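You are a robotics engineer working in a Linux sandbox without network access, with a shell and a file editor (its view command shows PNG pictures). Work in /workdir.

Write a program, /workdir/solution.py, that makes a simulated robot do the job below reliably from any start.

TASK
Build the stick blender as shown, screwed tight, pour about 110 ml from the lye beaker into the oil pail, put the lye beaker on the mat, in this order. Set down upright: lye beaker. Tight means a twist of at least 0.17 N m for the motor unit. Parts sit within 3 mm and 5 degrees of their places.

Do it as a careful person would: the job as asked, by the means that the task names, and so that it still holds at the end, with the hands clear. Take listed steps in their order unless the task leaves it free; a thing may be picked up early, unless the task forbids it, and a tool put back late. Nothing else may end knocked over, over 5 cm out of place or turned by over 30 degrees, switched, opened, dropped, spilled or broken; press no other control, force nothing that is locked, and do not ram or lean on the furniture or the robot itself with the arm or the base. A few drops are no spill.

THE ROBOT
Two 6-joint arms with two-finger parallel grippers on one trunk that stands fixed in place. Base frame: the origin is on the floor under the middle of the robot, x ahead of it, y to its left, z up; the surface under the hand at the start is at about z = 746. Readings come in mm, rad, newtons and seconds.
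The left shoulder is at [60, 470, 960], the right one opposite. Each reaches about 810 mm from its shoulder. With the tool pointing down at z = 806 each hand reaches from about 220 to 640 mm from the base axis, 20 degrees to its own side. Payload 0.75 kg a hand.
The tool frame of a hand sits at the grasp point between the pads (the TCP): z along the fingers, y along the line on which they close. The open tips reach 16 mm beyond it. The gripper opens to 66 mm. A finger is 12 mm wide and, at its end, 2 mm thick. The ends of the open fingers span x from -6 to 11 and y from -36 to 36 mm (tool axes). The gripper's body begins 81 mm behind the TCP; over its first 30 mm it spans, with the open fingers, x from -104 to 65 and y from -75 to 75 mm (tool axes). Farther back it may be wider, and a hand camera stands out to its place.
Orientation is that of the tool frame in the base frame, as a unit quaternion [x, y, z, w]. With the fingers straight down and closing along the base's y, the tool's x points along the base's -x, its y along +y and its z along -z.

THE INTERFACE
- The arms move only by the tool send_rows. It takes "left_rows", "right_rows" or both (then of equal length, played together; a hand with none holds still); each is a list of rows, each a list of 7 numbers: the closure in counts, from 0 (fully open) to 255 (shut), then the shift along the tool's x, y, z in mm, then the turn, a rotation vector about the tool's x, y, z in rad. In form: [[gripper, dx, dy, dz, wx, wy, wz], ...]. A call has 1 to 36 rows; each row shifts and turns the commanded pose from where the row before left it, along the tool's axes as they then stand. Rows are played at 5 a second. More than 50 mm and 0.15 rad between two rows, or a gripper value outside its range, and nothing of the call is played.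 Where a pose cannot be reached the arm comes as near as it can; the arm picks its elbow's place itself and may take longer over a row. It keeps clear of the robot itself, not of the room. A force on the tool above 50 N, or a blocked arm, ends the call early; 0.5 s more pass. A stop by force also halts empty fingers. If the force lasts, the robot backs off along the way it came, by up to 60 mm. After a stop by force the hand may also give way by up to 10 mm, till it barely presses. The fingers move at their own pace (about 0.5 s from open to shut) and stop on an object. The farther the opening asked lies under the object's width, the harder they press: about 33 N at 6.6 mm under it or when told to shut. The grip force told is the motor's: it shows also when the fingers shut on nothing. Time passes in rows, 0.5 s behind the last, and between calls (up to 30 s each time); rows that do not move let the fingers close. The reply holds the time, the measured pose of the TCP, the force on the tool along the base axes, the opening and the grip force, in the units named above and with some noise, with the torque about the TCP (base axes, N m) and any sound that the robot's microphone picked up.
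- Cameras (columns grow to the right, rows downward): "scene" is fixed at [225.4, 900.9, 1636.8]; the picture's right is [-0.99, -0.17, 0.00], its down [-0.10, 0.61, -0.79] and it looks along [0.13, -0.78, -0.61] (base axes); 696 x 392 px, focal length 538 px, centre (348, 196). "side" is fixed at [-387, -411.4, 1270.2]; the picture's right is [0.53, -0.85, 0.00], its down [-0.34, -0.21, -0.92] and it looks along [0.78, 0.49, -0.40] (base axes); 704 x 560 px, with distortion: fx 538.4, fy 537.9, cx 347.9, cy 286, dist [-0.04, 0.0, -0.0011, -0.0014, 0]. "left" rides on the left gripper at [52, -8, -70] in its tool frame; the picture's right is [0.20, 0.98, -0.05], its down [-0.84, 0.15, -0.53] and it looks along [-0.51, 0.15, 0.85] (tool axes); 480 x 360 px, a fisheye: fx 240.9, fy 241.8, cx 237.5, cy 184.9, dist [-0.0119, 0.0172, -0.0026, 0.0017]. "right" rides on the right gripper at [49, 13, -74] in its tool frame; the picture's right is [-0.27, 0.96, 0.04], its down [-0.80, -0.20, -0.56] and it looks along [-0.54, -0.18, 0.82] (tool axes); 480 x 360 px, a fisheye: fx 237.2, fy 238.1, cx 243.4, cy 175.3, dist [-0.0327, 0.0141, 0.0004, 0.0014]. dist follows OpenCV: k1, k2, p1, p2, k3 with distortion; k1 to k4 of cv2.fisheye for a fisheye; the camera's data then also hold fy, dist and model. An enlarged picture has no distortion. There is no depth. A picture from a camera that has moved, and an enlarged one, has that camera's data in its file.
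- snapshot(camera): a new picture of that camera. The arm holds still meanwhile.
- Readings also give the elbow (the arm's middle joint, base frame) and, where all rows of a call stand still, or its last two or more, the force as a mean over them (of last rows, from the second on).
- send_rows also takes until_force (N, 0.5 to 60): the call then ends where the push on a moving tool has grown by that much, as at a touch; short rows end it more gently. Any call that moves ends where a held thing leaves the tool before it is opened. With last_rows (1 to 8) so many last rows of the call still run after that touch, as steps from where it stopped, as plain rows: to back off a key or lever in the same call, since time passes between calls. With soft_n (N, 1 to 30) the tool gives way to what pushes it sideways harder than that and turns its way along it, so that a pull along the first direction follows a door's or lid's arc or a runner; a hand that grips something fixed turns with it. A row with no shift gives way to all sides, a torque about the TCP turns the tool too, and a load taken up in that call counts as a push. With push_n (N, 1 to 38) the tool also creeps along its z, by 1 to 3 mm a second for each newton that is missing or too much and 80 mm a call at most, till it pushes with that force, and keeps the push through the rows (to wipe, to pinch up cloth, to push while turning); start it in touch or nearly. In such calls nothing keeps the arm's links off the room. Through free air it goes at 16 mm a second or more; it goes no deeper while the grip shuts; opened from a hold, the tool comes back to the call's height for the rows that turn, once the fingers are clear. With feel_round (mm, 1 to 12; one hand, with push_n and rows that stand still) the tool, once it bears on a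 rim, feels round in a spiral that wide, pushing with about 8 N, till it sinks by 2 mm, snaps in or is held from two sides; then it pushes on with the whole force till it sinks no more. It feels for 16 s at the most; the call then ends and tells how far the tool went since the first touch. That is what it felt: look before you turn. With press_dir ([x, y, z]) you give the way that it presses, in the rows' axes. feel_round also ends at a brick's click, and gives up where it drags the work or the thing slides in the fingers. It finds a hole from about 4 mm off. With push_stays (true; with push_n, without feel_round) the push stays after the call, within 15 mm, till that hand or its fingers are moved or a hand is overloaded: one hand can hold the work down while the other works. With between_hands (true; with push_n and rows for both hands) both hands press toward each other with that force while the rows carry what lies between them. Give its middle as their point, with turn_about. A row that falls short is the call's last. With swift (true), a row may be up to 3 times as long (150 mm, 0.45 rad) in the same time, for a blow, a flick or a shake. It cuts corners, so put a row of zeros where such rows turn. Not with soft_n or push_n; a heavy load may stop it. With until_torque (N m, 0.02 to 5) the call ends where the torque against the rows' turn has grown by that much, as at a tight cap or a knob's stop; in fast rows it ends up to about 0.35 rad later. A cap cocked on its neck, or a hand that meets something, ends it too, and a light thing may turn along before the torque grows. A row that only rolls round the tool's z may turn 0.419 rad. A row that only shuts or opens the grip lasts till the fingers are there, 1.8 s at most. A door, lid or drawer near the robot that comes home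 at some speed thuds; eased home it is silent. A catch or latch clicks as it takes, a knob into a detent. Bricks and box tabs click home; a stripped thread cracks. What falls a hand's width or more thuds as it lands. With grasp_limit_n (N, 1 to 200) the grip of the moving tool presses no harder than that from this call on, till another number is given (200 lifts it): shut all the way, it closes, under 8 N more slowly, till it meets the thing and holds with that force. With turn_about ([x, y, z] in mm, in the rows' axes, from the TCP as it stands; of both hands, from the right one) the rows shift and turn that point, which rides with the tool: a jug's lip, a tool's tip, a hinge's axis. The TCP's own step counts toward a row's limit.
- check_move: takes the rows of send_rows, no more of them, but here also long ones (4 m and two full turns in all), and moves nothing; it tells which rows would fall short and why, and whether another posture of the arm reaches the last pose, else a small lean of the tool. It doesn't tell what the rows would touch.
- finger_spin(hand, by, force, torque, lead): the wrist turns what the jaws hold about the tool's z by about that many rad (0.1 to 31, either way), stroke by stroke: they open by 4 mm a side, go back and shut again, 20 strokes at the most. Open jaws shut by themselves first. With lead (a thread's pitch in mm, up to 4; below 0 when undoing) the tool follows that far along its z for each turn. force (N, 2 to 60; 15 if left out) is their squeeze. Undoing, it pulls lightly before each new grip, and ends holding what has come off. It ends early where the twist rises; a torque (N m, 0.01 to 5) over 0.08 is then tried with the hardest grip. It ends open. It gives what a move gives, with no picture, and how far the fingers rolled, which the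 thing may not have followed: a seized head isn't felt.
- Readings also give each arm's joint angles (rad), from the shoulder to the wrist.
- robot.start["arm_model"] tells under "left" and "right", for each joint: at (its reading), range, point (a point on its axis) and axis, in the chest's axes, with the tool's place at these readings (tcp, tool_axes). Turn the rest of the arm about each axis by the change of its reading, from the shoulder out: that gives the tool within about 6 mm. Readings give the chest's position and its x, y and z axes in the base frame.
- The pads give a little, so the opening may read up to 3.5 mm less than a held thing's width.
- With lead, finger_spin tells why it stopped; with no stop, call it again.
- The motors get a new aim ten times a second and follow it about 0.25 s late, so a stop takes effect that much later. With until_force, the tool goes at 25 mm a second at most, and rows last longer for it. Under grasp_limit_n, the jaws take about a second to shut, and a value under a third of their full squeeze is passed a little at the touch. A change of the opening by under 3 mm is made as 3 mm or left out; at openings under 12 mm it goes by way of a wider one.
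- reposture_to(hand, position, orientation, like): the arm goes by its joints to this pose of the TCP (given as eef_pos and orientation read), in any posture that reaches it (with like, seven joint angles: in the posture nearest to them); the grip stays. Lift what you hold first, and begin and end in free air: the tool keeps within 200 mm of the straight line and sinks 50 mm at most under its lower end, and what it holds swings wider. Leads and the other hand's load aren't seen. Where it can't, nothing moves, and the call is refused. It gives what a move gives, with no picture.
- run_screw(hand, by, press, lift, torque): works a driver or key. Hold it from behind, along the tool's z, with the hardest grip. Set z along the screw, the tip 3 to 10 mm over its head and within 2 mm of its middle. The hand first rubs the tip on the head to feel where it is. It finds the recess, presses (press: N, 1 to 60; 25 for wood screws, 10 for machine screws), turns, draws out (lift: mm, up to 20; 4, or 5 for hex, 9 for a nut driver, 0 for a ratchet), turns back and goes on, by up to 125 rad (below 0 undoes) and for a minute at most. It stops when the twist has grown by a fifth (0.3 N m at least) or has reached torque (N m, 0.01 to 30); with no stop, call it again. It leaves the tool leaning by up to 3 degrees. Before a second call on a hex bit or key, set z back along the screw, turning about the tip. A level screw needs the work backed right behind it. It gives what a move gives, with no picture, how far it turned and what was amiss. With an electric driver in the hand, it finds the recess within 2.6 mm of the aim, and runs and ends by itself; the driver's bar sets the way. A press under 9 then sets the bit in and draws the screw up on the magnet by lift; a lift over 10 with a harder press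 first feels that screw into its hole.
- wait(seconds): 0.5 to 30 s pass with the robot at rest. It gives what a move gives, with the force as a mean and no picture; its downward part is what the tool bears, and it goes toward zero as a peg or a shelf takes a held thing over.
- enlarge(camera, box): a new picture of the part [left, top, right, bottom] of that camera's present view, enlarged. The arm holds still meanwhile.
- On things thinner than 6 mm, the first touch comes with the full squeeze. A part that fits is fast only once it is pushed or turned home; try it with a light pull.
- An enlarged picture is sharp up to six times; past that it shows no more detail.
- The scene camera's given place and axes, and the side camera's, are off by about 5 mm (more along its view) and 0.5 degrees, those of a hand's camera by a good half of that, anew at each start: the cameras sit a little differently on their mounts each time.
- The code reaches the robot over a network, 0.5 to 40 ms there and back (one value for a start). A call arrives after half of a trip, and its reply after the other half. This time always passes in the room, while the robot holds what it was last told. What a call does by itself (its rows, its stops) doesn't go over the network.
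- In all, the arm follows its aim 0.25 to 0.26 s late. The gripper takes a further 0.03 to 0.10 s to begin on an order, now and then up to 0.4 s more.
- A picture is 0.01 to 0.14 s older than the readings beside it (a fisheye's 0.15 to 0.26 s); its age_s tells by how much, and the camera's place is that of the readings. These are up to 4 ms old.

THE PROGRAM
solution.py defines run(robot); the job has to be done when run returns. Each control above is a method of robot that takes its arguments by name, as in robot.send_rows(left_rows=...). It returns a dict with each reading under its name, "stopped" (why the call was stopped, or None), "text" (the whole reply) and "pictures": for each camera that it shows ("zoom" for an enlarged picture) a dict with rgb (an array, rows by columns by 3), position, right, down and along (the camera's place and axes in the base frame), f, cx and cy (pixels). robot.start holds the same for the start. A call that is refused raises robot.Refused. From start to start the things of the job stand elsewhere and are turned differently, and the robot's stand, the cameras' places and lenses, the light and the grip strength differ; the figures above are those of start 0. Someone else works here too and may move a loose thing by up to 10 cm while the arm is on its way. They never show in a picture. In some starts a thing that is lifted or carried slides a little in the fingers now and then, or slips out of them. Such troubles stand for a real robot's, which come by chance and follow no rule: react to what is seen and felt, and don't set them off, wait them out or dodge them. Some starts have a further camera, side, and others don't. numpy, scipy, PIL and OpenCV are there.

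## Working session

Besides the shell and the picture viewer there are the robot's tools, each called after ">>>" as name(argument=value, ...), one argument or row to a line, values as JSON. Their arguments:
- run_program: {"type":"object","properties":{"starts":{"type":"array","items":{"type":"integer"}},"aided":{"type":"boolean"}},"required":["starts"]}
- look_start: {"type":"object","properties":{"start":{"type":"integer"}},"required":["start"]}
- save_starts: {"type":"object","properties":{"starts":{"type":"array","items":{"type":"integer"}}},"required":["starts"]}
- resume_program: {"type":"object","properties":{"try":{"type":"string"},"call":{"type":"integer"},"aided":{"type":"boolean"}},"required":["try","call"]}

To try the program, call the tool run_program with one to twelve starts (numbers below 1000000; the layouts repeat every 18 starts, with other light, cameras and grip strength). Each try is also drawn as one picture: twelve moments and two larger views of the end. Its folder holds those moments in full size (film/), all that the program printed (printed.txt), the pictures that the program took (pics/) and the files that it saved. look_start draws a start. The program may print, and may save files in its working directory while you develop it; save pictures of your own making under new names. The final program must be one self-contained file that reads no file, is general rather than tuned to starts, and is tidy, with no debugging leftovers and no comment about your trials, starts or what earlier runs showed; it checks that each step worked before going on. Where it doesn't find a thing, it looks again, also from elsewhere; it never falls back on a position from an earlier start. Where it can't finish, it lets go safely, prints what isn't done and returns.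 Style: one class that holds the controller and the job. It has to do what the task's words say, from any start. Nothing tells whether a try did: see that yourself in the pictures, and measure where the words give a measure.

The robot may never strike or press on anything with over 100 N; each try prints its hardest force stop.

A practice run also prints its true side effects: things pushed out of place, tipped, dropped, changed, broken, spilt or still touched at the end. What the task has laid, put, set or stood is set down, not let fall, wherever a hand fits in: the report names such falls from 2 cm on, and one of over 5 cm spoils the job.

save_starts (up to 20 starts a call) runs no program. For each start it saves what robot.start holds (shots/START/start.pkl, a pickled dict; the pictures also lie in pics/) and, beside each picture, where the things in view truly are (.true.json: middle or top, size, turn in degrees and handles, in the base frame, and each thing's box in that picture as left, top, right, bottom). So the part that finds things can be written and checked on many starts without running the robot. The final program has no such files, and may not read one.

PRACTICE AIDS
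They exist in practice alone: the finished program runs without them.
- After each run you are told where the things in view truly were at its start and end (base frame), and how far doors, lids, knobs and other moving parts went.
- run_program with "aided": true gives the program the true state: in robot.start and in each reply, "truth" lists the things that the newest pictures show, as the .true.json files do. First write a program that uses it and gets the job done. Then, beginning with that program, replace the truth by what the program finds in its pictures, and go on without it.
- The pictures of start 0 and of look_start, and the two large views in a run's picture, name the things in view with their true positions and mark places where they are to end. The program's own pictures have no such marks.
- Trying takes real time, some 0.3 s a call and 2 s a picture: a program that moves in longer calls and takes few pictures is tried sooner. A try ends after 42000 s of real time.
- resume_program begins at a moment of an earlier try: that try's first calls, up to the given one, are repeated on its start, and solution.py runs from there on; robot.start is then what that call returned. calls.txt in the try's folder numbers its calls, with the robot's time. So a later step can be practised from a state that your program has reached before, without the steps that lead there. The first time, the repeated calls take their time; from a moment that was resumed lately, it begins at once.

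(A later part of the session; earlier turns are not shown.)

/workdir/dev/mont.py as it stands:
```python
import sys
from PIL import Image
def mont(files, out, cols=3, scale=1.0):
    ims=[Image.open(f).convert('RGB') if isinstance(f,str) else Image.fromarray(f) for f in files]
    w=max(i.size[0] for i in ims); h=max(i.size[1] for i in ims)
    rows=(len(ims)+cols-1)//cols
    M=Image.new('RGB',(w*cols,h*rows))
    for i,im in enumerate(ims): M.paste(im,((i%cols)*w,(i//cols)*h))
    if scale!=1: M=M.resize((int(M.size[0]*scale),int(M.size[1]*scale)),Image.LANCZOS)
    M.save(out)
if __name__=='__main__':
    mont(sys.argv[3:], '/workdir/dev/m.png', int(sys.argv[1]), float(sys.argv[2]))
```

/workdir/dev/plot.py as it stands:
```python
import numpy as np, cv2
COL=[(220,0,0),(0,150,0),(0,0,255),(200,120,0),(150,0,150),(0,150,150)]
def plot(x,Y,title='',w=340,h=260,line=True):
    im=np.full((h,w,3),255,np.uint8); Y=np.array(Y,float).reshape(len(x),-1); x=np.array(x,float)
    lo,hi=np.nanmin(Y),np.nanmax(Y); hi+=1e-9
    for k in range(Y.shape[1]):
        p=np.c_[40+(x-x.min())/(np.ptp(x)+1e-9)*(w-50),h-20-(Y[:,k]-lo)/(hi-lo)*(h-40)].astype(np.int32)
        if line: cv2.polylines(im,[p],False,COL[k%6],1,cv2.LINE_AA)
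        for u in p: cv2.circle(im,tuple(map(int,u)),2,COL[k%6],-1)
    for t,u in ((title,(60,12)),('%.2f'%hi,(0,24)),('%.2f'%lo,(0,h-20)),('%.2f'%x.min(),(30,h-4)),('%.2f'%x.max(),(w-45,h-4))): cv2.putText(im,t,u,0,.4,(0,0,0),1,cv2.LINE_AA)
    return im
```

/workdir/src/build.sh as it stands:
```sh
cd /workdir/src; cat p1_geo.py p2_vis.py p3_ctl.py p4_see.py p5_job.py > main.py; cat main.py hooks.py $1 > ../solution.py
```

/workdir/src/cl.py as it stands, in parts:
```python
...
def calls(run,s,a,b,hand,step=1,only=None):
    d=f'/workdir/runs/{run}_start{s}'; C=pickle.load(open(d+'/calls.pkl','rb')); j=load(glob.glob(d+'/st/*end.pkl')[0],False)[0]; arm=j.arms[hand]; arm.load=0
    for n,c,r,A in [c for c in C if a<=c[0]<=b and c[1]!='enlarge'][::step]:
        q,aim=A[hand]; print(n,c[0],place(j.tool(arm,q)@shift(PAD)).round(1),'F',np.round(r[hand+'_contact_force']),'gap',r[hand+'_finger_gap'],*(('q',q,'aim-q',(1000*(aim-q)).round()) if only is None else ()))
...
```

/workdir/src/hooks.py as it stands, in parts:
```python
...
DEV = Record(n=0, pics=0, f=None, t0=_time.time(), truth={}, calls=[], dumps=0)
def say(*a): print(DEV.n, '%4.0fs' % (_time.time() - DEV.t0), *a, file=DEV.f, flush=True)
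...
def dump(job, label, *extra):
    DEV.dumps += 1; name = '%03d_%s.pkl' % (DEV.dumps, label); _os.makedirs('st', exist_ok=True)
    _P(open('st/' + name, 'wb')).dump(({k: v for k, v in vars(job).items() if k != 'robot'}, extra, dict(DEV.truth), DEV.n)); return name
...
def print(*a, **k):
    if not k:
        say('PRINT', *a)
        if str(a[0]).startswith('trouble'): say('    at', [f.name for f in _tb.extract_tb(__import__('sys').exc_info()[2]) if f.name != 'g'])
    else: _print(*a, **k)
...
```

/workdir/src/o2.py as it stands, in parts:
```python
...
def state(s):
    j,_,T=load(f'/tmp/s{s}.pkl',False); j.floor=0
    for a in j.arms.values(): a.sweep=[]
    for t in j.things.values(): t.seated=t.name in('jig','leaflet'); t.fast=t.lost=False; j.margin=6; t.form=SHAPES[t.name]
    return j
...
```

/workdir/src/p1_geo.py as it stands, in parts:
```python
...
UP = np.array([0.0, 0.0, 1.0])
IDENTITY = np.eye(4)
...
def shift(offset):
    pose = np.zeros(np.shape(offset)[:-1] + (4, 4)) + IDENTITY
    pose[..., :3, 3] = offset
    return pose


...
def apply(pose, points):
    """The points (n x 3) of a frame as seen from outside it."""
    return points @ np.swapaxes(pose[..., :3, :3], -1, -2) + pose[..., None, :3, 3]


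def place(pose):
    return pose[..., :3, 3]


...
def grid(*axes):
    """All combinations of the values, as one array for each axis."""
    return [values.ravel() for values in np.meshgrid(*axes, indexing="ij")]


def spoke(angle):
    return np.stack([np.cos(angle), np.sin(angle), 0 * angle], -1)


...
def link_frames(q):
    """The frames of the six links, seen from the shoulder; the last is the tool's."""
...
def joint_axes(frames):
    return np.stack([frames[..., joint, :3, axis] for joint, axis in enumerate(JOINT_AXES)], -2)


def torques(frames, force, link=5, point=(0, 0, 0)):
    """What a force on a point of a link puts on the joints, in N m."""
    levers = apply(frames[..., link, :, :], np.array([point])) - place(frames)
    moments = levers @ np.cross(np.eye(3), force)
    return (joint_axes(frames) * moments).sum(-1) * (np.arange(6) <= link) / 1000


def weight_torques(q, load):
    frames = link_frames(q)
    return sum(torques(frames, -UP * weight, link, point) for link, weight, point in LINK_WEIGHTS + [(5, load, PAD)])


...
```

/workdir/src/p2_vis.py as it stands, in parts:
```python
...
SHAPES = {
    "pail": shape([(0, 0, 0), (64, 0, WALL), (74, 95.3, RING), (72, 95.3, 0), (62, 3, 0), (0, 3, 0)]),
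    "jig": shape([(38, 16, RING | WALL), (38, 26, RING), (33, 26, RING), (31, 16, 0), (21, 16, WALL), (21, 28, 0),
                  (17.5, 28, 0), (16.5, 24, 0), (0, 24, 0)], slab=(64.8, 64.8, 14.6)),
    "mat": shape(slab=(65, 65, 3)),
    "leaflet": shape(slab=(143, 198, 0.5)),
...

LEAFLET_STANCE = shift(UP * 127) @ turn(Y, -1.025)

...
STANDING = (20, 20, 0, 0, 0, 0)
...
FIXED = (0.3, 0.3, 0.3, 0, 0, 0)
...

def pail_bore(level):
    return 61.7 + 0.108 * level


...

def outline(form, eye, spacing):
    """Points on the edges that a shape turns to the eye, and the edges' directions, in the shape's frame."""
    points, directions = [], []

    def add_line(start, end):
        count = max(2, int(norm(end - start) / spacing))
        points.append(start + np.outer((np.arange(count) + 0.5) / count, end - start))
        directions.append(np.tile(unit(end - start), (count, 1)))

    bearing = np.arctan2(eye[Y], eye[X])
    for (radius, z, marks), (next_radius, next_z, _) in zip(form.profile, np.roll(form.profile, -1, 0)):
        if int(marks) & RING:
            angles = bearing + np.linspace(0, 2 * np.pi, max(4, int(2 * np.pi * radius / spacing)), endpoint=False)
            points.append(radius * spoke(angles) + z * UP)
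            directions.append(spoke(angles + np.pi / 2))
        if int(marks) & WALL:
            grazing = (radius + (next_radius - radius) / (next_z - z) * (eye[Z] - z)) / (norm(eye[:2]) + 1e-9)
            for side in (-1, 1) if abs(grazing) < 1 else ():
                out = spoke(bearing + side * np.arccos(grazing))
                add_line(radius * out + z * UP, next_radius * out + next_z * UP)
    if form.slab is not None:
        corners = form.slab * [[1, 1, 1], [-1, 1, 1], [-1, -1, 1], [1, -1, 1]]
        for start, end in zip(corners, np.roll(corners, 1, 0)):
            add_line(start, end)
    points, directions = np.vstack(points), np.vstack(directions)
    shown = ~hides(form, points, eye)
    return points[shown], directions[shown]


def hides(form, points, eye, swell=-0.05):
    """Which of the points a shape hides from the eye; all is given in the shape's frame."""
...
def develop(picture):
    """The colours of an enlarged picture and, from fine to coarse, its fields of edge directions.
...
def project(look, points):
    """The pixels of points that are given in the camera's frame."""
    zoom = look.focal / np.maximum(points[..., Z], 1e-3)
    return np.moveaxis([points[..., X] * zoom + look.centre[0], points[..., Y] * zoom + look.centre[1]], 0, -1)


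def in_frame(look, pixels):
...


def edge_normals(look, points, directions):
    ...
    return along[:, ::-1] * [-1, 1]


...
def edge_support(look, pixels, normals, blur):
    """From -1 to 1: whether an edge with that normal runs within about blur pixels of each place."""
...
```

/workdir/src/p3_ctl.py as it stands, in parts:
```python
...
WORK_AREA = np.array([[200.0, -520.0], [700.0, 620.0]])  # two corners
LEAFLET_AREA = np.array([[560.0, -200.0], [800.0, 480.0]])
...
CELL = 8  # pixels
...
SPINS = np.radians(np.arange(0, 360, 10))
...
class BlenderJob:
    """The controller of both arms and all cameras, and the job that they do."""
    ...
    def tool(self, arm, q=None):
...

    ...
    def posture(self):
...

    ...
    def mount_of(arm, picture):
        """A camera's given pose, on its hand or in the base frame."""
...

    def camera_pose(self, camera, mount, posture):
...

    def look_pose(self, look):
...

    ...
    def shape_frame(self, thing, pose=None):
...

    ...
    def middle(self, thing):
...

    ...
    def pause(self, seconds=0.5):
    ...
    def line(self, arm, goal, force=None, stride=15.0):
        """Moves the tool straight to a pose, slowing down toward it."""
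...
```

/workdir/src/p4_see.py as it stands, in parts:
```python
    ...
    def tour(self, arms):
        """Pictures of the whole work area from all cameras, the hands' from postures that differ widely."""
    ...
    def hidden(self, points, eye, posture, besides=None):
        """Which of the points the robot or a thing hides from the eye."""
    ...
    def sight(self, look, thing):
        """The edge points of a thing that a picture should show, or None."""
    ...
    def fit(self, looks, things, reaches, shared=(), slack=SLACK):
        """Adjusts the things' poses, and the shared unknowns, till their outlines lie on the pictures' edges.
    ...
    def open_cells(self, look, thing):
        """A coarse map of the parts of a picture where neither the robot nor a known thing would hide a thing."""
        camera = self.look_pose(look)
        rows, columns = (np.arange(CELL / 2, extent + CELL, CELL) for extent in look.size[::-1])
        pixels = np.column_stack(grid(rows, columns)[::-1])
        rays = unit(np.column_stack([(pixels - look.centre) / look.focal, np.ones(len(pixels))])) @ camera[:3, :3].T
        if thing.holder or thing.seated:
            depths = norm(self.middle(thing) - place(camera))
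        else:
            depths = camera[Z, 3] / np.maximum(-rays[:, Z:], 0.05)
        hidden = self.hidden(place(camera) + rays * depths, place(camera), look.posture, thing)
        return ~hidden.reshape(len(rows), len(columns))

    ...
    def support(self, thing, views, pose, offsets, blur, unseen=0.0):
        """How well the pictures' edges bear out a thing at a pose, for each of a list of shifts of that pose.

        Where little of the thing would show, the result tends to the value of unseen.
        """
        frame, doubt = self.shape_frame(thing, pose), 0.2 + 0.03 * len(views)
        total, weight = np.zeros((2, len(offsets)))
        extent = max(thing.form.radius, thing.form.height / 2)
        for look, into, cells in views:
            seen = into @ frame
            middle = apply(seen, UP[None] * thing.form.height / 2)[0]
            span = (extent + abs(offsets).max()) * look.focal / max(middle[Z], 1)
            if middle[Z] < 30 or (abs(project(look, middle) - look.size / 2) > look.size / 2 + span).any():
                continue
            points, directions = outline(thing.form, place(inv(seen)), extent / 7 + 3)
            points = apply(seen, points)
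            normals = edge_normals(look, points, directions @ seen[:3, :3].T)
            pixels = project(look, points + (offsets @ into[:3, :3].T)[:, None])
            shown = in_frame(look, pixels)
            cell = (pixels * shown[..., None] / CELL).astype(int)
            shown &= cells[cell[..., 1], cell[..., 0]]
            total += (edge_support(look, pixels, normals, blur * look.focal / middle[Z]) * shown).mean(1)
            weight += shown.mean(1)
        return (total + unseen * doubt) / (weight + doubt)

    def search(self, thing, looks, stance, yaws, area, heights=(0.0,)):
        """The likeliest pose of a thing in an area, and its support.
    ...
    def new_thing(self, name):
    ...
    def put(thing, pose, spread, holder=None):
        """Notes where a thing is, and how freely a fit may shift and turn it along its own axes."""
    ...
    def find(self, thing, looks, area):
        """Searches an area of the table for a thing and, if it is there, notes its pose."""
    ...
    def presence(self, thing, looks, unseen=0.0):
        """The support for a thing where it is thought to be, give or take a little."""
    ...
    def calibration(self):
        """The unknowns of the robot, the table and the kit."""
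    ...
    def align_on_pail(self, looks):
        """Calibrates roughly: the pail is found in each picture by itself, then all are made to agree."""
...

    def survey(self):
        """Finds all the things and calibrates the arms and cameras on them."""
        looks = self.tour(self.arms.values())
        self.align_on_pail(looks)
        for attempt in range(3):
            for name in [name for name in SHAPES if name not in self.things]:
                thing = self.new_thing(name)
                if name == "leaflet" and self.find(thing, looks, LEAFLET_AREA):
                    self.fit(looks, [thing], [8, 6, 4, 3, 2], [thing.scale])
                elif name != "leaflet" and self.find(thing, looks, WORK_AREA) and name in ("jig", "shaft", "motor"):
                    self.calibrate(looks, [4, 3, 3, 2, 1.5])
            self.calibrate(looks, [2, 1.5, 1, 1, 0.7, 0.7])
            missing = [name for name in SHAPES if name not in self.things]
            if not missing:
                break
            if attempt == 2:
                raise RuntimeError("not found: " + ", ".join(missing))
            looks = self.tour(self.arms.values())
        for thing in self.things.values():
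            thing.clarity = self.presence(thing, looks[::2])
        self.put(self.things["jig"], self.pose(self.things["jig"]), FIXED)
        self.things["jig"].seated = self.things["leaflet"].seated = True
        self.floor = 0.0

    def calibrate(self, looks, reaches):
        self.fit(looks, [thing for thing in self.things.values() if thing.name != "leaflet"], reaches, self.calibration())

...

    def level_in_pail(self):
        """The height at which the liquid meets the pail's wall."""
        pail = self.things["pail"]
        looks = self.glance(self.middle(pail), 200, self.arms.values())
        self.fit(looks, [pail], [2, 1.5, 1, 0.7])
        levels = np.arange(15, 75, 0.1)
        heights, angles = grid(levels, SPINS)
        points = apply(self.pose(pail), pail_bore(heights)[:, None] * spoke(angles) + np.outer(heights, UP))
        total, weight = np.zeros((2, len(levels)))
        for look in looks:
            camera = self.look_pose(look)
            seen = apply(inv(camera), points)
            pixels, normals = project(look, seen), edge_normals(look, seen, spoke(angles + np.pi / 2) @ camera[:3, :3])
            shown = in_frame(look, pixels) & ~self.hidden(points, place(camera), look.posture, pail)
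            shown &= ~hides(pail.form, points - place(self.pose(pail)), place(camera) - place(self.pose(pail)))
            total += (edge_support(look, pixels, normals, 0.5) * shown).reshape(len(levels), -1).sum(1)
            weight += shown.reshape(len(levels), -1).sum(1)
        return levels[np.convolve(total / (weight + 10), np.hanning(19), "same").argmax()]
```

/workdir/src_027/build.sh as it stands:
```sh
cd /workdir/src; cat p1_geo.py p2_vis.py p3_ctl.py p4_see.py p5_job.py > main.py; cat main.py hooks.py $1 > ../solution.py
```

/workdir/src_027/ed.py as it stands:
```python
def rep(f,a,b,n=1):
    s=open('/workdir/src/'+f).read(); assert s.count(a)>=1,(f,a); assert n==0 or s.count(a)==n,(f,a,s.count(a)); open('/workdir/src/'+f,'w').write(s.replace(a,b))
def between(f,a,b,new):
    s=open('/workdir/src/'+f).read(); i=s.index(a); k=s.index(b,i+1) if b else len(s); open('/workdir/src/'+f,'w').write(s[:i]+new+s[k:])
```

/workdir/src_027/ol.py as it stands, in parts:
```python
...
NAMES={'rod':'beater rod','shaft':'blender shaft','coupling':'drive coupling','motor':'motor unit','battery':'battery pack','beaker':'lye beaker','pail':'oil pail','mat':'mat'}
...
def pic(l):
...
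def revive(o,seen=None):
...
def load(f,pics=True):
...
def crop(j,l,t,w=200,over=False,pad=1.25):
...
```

View /workdir/dev/m.png

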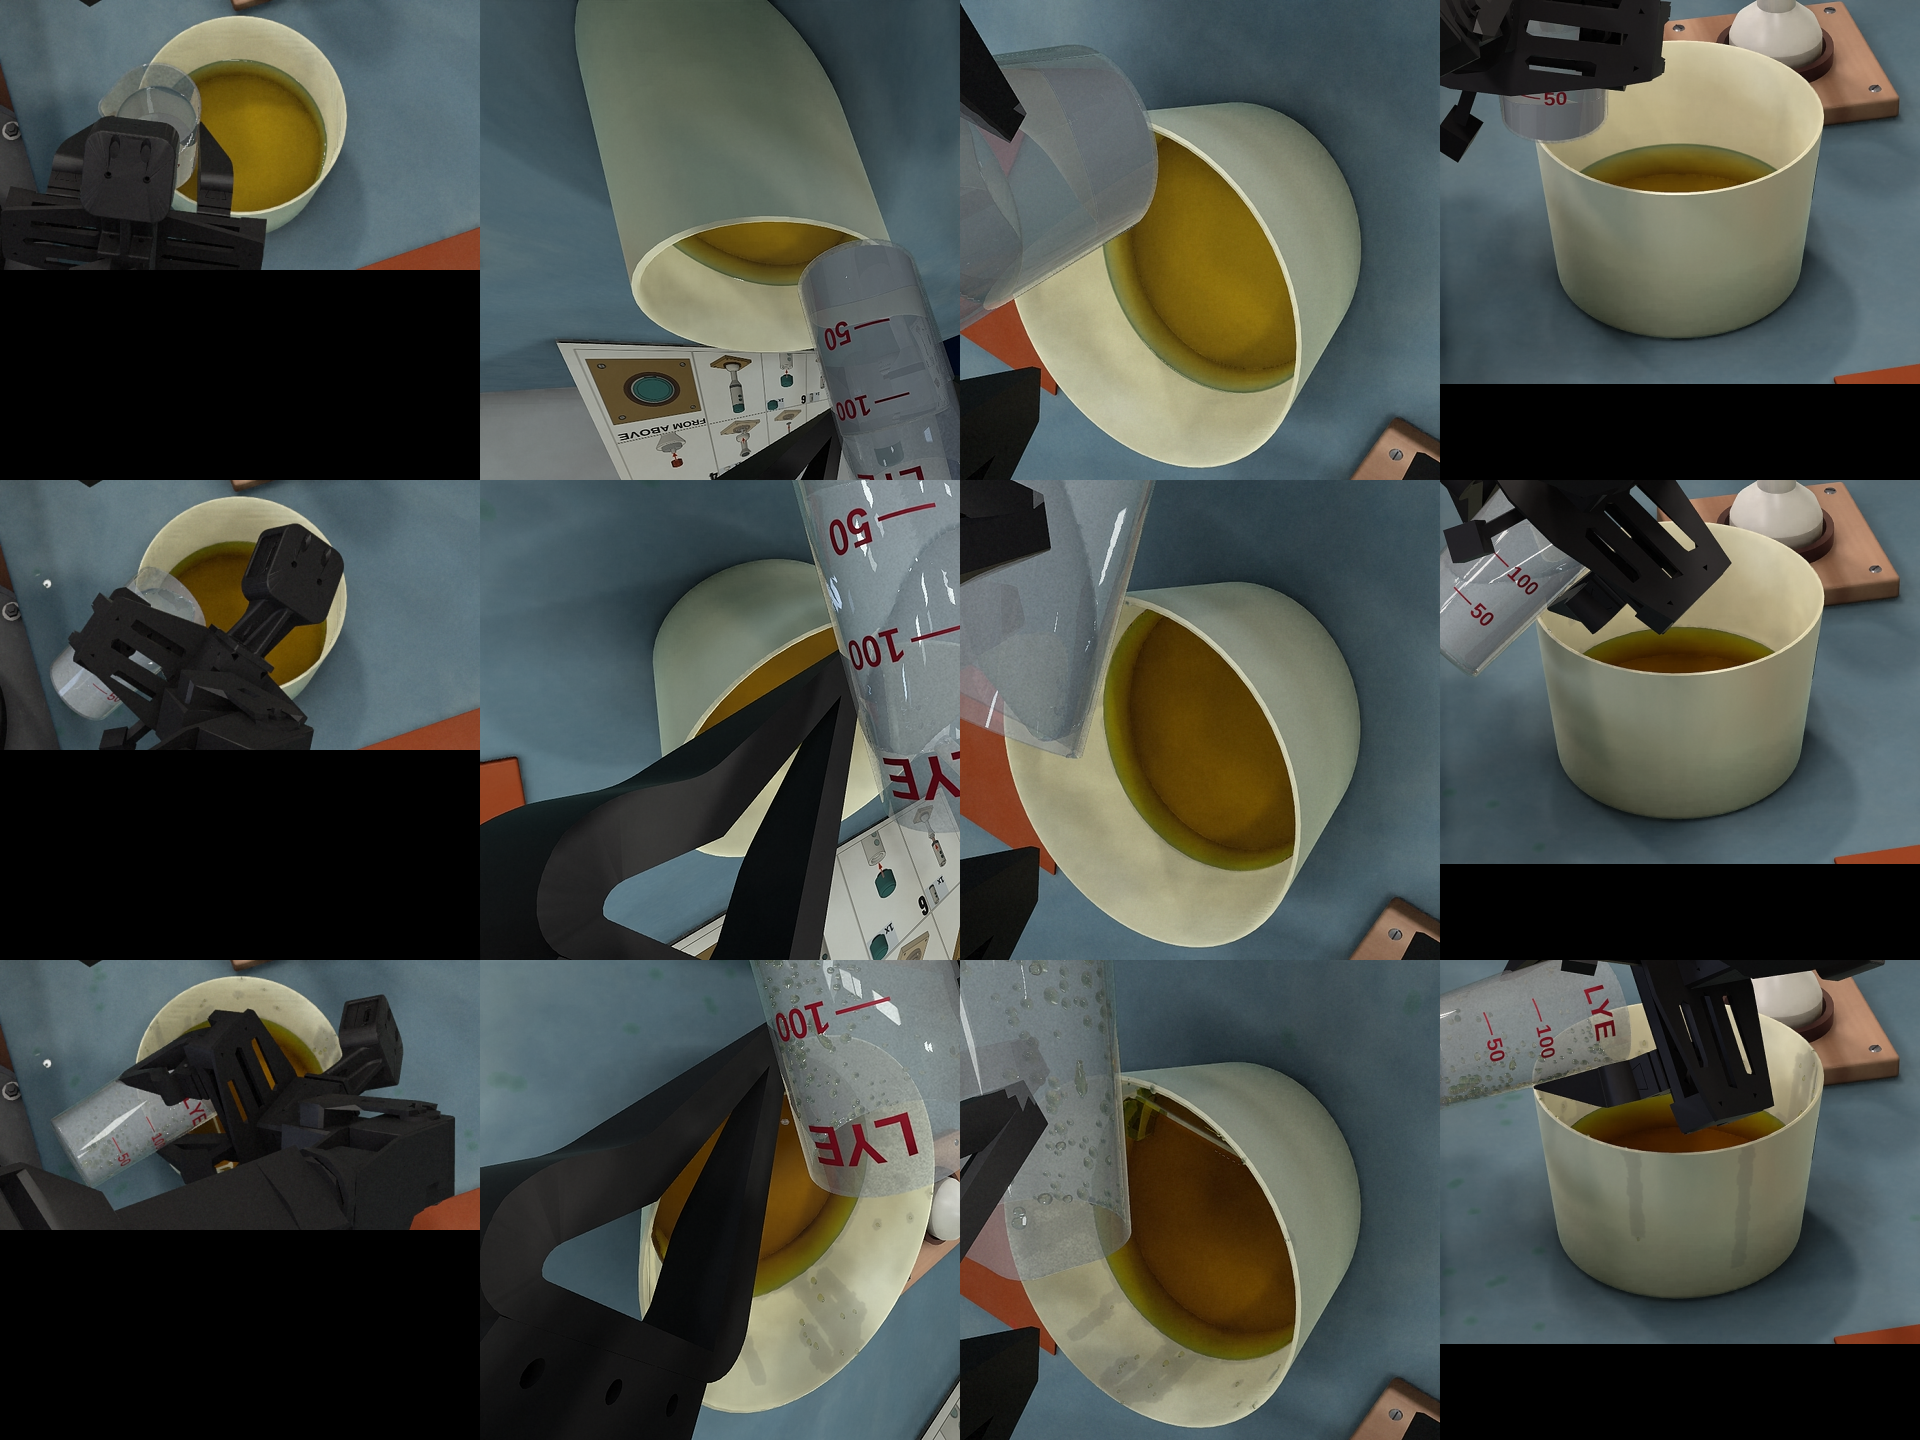

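```bash
cd /workdir/src && rm -f ../dev/m.png; cat >> ol.py <<'E'
def relook(j,d,n):
    """rebuild the look for picture n, taken in the job's present posture"""
    l=Record(file=(d,n)); p=pic(l); vars(l).update(vars(develop(p))); l.posture=j.posture(); l.slack=np.zeros(6)
    l.camera=min(j.cameras.values(),key=lambda c:norm(place(j.camera_pose(c,c.mount,l.posture))+UP*j.table.value-p['position'])); l.mount=j.mount_of(l.camera.arm,p); return l
def unroll(j,l,t,zs,rf,angles):
    seen=inv(j.look_pose(l))@j.shape_frame(t); e=place(inv(seen)); z,a=np.meshgrid(zs[::-1],angles+np.arctan2(e[1],e[0]),indexing='ij')
    P=rf(z)[...,None]*spoke(a)+z[...,None]*UP
    return cv2.remap(pic(l)['rgb'],np.ascontiguousarray(project(l,apply(seen,P.reshape(-1,3))).reshape(z.shape+(2,)),np.float32),None,cv2.INTER_CUBIC)
E
cat > t.py <<'E'
from ol import *
d='/workdir/runs/028_start19'; cols=[]
for i,f in enumerate(sorted(glob.glob(d+'/st/*level*'))):
    j=load(f,False)[0]; L=[relook(j,d,214+4*i+k) for k in range(4)]; p=j.things['pail']; j.fit(L,[p],[2,1.5,1,.7])
    cols.append([unroll(j,l,p,np.arange(28,46,.05),pail_bore,np.pi+np.linspace(-.5,.5,78)) for l in L])
A=np.hstack([np.hstack([c[k] for c in cols]+[np.zeros((360,8,3),np.uint8)]) for k in range(4)]); A[20::100,::6]=(255,0,0)
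j,(t,L,_),T=load([f for f in sorted(glob.glob(d+'/st/*_find.pkl')) if load(f,False)[1][0].name=='beaker'][0])
j2,(_,L2),_=load(sorted(glob.glob(d+'/st/*_presence.pkl'))[0],False); t=j2.things['beaker']; revive(L2)
ims=[crop(j2,l,t,316,pad=1.1) for l in L2 if j2.sight(l,t) and len(j2.sight(l,t).points)>90][:12]
ims+=[0*ims[0]]*(12-len(ims)); B=np.vstack([np.hstack(ims[:6]),np.hstack(ims[6:])])
Image.fromarray(np.vstack([A[:,:1896],B])).save('/workdir/dev/m.png')
E
python t.py
```

```text
(no output)
```

View /workdir/dev/m.png

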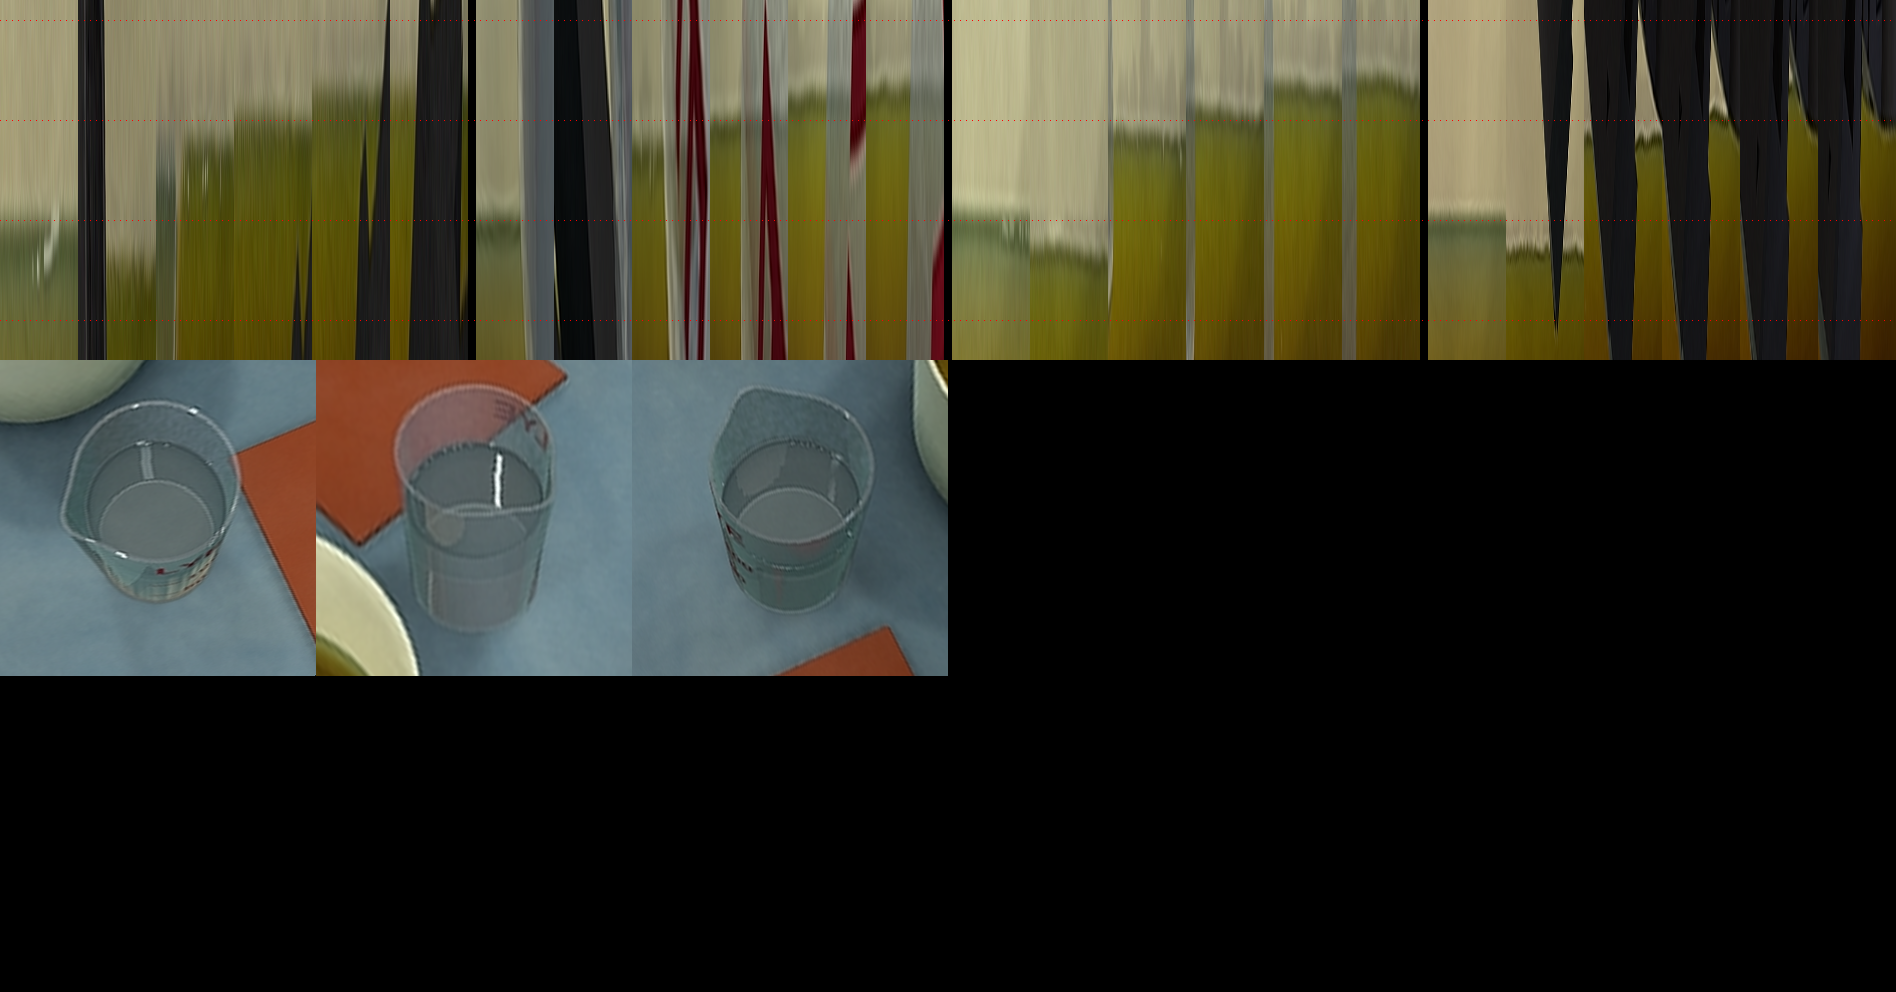

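```bash
cd /workdir/src && cat > e.py <<'E'
from ed import *
between('p4_see.py','    def level_in_pail(','','''    def level_in(self, vessel, looks, levels):
        """At which of the levels the edge of the liquid shows on a vessel's wall."""
        heights, angles = grid(levels, SPINS)
        points = bore(vessel.name, heights)[:, None] * spoke(angles) + np.outer(heights, UP)
        total, weight = np.zeros((2, len(levels)))
        for look in [look for look in looks if self.sight(look, vessel)]:
            camera = self.look_pose(look)
            seen = inv(camera) @ self.pose(vessel)
            pixels = project(look, apply(seen, points))
            normals = edge_normals(look, apply(seen, points), spoke(angles + np.pi / 2) @ seen[:3, :3].T)
            shown = in_frame(look, pixels) & ~hides(vessel.form, points, place(inv(seen)))
            shown[shown] = ~self.hidden(apply(self.pose(vessel), points[shown]), place(camera), look.posture, vessel)
            total += (edge_support(look, pixels, normals, 0.5) * shown).reshape(len(levels), -1).sum(1)
            weight += shown.reshape(len(levels), -1).sum(1)
        self.profile = np.convolve(total / (weight + 10), np.hanning(19), "same") / 9
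        return levels[self.profile.argmax()]

''')
between('p2_vis.py','def pail_bore(','def outline(','''def bore(vessel, level):
    """A vessel's inner radius at a level."""
    return 61.7 + 0.108 * level if vessel == "pail" else 24.3 + 0.0284 * level


def volume(vessel, low, high):
    """The ml between two levels in an upright vessel."""
    return np.pi * bore(vessel, (low + high) / 2) ** 2 * (high - low) / 1000


def beaker_keeps(tilt):
    """The ml that stay in the beaker when it is tilted that far."""
    levels, lip = np.arange(BEAKER_FLOOR + 0.5, 95), SHAPES["beaker"].height
    radii = bore("beaker", levels)
    chord = np.clip((radii[-1] - (lip - levels) / np.tan(tilt)[..., None]) / radii, -1, 1)
    return (radii ** 2 * (np.arccos(chord) - chord * np.sqrt(1 - chord ** 2))).sum(-1) / 1000


''')
rep('p2_vis.py','LEAFLET_STANCE =','BEAKER_FLOOR = 1.3\nLEAFLET_STANCE =')
rep('p4_see.py','''        return ~hidden.reshape(len(rows), len(columns))''','''        return cv2.dilate(hidden.reshape(len(rows), -1).astype(np.uint8), None) == 0''')
rep('p4_see.py','''            shown = in_frame(look, pixels)
            cell = (pixels * shown[..., None] / CELL).astype(int)
            shown &= cells[cell[..., 1], cell[..., 0]]
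            total += (edge_support(look, pixels, normals, blur * look.focal / middle[Z]) * shown).mean(1)
            weight += shown.mean(1)
''','''            framed = in_frame(look, pixels)
            cell = (pixels * framed[..., None] / CELL).astype(int)
            shown = framed & cells[cell[..., 1], cell[..., 0]]
            total += (edge_support(look, pixels, normals, blur * look.focal / middle[Z]) * shown).mean(1)
            weight += shown.mean(1)
            doubt = doubt + 0.2 * (framed ^ shown).mean(1)
''')
between('p4_see.py','    def survey(','    def calibrate(','''    def size_kit(self, looks):
        """Finds the kit's scale from the jig."""
        jig, area, scales, scores = self.new_thing("jig"), WORK_AREA, np.arange(0.88, 1.13, 0.02), []
        finds = []
        for self.kit_scale.value[0] in scales[3::3]:
            finds.append(self.search(jig, looks, IDENTITY, (0, np.pi / 2), area))
        pose, views = max(finds, key=lambda find: find[1])[0], self.views(looks, jig)
        for self.kit_scale.value[0] in scales:
            scores.append(self.support(jig, views, pose, np.column_stack(grid(*[np.arange(-5.0, 6.0)] * 2, 0)), 0.8).max())
        self.kit_scale.value[0] = scales[np.argmax(scores)]

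    def survey(self):
        """Finds all the things and calibrates the arms and cameras on them."""
        looks = self.tour(self.arms.values())
        self.things = {}
        for numbers in self.calibration():
            numbers.value[:] = numbers.expected
        self.align_on_pail(looks)
        self.size_kit(looks)
        for thing in map(self.new_thing, list(SHAPES)[1:]):
            if not self.find(thing, looks, LEAFLET_AREA if thing.name == "leaflet" else WORK_AREA):
                raise RuntimeError(f"the {thing.name} is not found")
            if thing.name == "leaflet":
                self.fit(looks, [thing], [8, 6, 4, 3, 2], [thing.scale])
            elif thing.name in ("jig", "shaft", "motor"):
                self.calibrate(looks, [4, 3, 3, 2, 1.5])
        self.calibrate(looks, [2, 1.5, 1, 1, 0.7, 0.7])
        for thing in self.things.values():
            thing.clarity = self.presence(thing, looks)
        self.fill = volume("beaker", BEAKER_FLOOR, self.level_in(self.things["beaker"], looks, np.arange(52, 90, 0.1)) - MENISCUS)
        self.put(self.things["jig"], self.pose(self.things["jig"]), FIXED)
        self.things["jig"].seated = self.things["leaflet"].seated = True
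        self.floor = 0.0

''')
rep('p4_see.py','scales[3::3]','scales[3:-1:3]')
rep('p2_vis.py','BEAKER_FLOOR = 1.3\n','BEAKER_FLOOR, MENISCUS = 1.3, 0.7\n')
E
python e.py; sh build.sh; cat > o1.py <<'E'
from ol import *
def tour_of(d):
    F=sorted(glob.glob(d+'/st/*_find.pkl'))
    if F: j,(t,L,_),T=load(F[0])
    else: j,_,T=load(glob.glob(d+'/st/*end.pkl')[0]); L=j.looks
    for l in L: l.slack=np.zeros(6)
    j.tour=lambda a:L; return j,L,T
def cmp(j,T):
    N=[n for n in NAMES if n in j.things and NAMES[n] in T]
    a=np.array([j.middle(j.things[n])[:2] for n in N])@[1,1j]; b=np.array([T[NAMES[n]].get('centre',T[NAMES[n]].get('top'))[:2] for n in N])@[1,1j]
    ok=abs(a-b)<25; k=np.polyfit(a[ok],b[ok],1); e=abs(np.polyval(k,a)-b)
    return 'dz %.1f s %.3f ds %.3f maxerr %.1f %s'%(j.table.value[0]-T['oil pail']['foot_top_z'][0],j.kit_scale.value[0],j.kit_scale.value[0]-sum(T[NAMES[n]]['size'][2] for n in('rod','shaft','motor'))/411,e.max(),N[e.argmax()][:3])
if __name__=='__main__':
  for d in sys.argv[1:]:
    j,L,T=tour_of(d); t0=time.time()
    try: j.survey()
    except RuntimeError as e: print(d[-11:],e); continue
    p=j.profile; i=p.argmax(); rest=np.delete(p,np.arange(max(0,i-25),min(len(p),i+25))).max()
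    print(d[-11:],'%.0fs'%(time.time()-t0),cmp(j,T),(100*np.array([t.clarity for t in j.things.values()])).astype(int),'fill %.0f (%.2f/%.2f)'%(j.fill,p[i],rest),'leaf',place(j.pose(j.things['leaflet'])).round(),j.things['leaflet'].scale.value,flush=True)
    for l in L: del l.colours,l.fields
    del j.tour; pickle.dump((vars(j),(),T,0),open(f'/tmp/s{d.split("start")[1]}.pkl','wb'))
E
R=/workdir/runs; (python o1.py $R/028_start33 $R/02[56]_start{18,20,21,22,25} > /tmp/a 2>&1 & python o1.py $R/02[56]_start{27,28,29,30,32} $R/028_start19 > /tmp/b 2>&1; wait); cat /tmp/a /tmp/b
```

```text
028_start33 46s dz -1.5 s 1.079 ds -0.002 maxerr 0.5 bea [64 59 56 59 60 63 56 53 64 33] fill 119 (0.27/0.15) leaf [697. -96. 130.] [1.01]
025_start18 47s dz -1.8 s 1.032 ds 0.000 maxerr 1.1 bea [64 56 50 57 61 64 46 66 54 38] fill 120 (0.31/0.14) leaf [ 781. -148.  129.] [1.01]
025_start20 45s dz -0.6 s 0.990 ds -0.003 maxerr 0.4 rod [66 63 52 65 54 66 48 49 64 25] fill 119 (0.16/0.09) leaf [652.  18. 130.] [1.01]
026_start21 44s dz 0.0 s 0.999 ds -0.001 maxerr 0.6 bat [68 65 60 68 60 61 55 48 50 32] fill 119 (0.31/0.06) leaf [718.  92. 129.] [1.]
026_start22 46s dz -1.0 s 1.009 ds -0.000 maxerr 0.5 bea [61 56 52 38 55 58 56 50 61 43] fill 119 (0.20/0.05) leaf [ 726. -143.  126.] [1.]
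026_start25 48s dz 0.5 s 0.961 ds 0.000 maxerr 0.5 mat [68 63 72 61 57 66 56 65 64 42] fill 121 (0.26/0.14) leaf [656. -47. 128.] [0.99]
026_start27 45s dz 0.1 s 0.938 ds 0.001 maxerr 0.5 mot [64 61 46 63 54 62 62 49 65 26] fill 120 (0.30/0.19) leaf [729. -32. 129.] [1.01]
026_start28 46s dz 0.5 s 0.943 ds -0.001 maxerr 0.8 bea [55 57 63 57 55 56 49 49 57 27] fill 120 (0.28/0.09) leaf [716. -17. 130.] [1.]
026_start29 44s dz -0.9 s 0.995 ds 0.000 maxerr 0.7 bat [60 62 74 34 58 62 46 52 61 36] fill 121 (0.46/0.19) leaf [759. 209. 129.] [1.]
026_start30 43s dz -0.6 s 0.952 ds 0.001 maxerr 0.9 bea [62 55 71 61 54 51 39 47 54 32] fill 120 (0.28/0.13) leaf [745.  28. 127.] [0.99]
026_start32 46s dz 0.4 s 0.941 ds -0.003 maxerr 0.4 mat [55 62 77 52 54 60 40 55 52 55] fill 120 (0.48/0.19) leaf [699. 310. 132.] [1.01]
028_start19 the beaker is not found
```

```bash
cd /workdir/src && cat > t.py <<'E'
from o1 import *
for d in sys.argv[1:]:
    s=d.split('start')[1]
    if '028' in d: j,(t,L,_),T=load([f for f in sorted(glob.glob(d+'/st/*_find.pkl')) if load(f,False)[1][0].name=='beaker'][0])
    else:
        j,_,T=load(f'/tmp/s{s}.pkl'); L=j.looks; t=j.things.pop('beaker')
    o=[]
    for k in range(2):
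        t=j.new_thing('beaker'); p,sc=j.search(t,L,IDENTITY,(0,0),WORK_AREA); o.append('%.2f %s'%(sc,place(p)[:2].round())); j.put(t,p,STANDING); t.name='x'; j.things['x']=t
    print(s,*o)
E
R=/workdir/runs; (python t.py $R/028_start{19,23,24,26,31} > /tmp/a 2>&1 & python t.py $R/02[56]_start{20,27,28,30} > /tmp/b 2>&1; wait); cat /tmp/a /tmp/b
```

```text
19 0.20 [ 415. -333.] 0.11 [211. 612.]
23 0.38 [ 382. -347.] 0.13 [731. 539.]
24 0.51 [ 527. -150.] 0.14 [ 172. -338.]
26 0.30 [ 373. -146.] 0.11 [731. 652.]
31 0.29 [ 283. -333.] 0.10 [618. 667.]
20 0.24 [227. -94.] 0.12 [529. 665.]
27 0.27 [ 372. -379.] 0.10 [616. 582.]
28 0.28 [ 300. -101.] 0.11 [172. 170.]
30 0.31 [ 605. -107.] 0.08 [ 254. -196.]
```

```bash
cd /workdir/src && echo /workdir/runs/028_start31/st/059_tidy_up.pkl > resume.txt && cat > x1.py <<'E'
def _exp(self, first):
    arm = self.arms['right']; self.pause()
    def rep(s):
        r = DEV.calls[-1][2]; fr = link_frames(arm.q); tau = torques(fr, np.array(r['right_contact_force'])) + joint_axes(fr) @ r['right_ft_torque']
        say(s, place(self.tool(arm)).round(), 'W0 %.1f W %.1f' % (weight_torques(arm.q, 0)[1], weight_torques(arm.q, 3.5)[1]), 'tau', tau[1:3].round(1), 'aim-q', (1000 * (arm.aim - arm.q))[1:3].round(), 'F %.0f' % norm(r['right_contact_force']))
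    T = self.tool(arm); out = spoke(arm.q[0])
    self.line(arm, shift(-60 * out + 50 * UP) @ T); rep('in')
    for d in (-140, -100, -70, -40, -20):
        self.line(arm, shift(d * out + 140 * UP) @ T); self.line(arm, shift(d * out + 110 * UP) @ T); rep('down %d' % d)
        self.line(arm, shift(d * out + 150 * UP) @ T); rep('up')
BlenderJob.run = _exp
E
sh build.sh x1.py
```

```text
(no output)
```

>>> resume_program(
  try="028_start31",
  call=398,
  aided=true,
)

```text
start 31: the program ran to its end; ended at 485 s after 2 calls; force stops 2, the hardest at 50 N; side effects: sb motor is still touched; picture: runs/029_start31/film.png
truly, at the start (base frame, mm): beater rod middle [546.0, 289.0, 807.0], turned 113.0 degrees; blender shaft middle [454.0, 259.0, 804.0], turned -55.0 degrees; drive coupling middle [347.0, 21.0, 746.0], turned -26.0 degrees; motor unit middle [565.0, -9.0, 763.0], turned -103.0 degrees; battery pack middle [276.0, 49.0, 760.0], turned 70.0 degrees; lye beaker middle [286.0, -332.0, 784.0], turned -173.0 degrees; oil pail middle [380.0, -131.0, 784.0], turned -8.0 degrees; mat top [427.0, -317.0, 740.0], turned -95.0 degrees
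truly, at the end (base frame, mm): beater rod middle [435.0, 34.0, 830.0], turned 130.0 degrees; blender shaft middle [436.0, 34.0, 819.0], turned 158.0 degrees; drive coupling middle [435.0, 34.0, 901.0], turned -14.0 degrees; motor unit middle [568.0, 34.0, 764.0], turned 170.0 degrees; battery pack middle [276.0, 49.0, 760.0], turned 70.0 degrees; lye beaker middle [286.0, -332.0, 784.0], turned -173.0 degrees; oil pail middle [380.0, -131.0, 784.0], turned -8.0 degrees; mat top [427.0, -317.0, 740.0], turned -95.0 degrees; leaflet middle [728.0, 34.0, 861.0], turned -103.0 degrees
```

```bash
cd /workdir/runs && cut -c1-170 029*/log.txt
```

```text
400    2s    !! send_rows stopped in row 6 (right hand): the force on the tool passed its limit at 50 N (the readings are from after the stop); the commanded pose is now 
400    2s   File "solution.py", line 680, in line
    self.follow(arm, self.path_through(arm, poses_between(start, goal, 1 - np.array(left) / length)), force)
    ~~~~~~~~~~~^^^^^^^^^^^^^^^^^^^^^^^^^^^^^^^^^^^^^^^^^^^^^^^^^^^^^^^^^^^^^^^^^^^^^^^^^^^^^^^^^^^^^^^^^^^^^
  File "solution.py", line 658, in follow
    self.play(arm, aims + aims[-1:])
    ~~~~~~~~~^^^^^^^^^^^^^^^^^^^^^^^
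  File "solution.py", line 639, in play
    raise RuntimeError(f"the {arm.name} arm was stopped: {reply['stopped']}")
RuntimeError: the right arm was stopped: stopped in row 6 (right hand): the force on the tool passed its limit at 50 N (the readings are from after the stop); the command

400    2s end cpu 0
```

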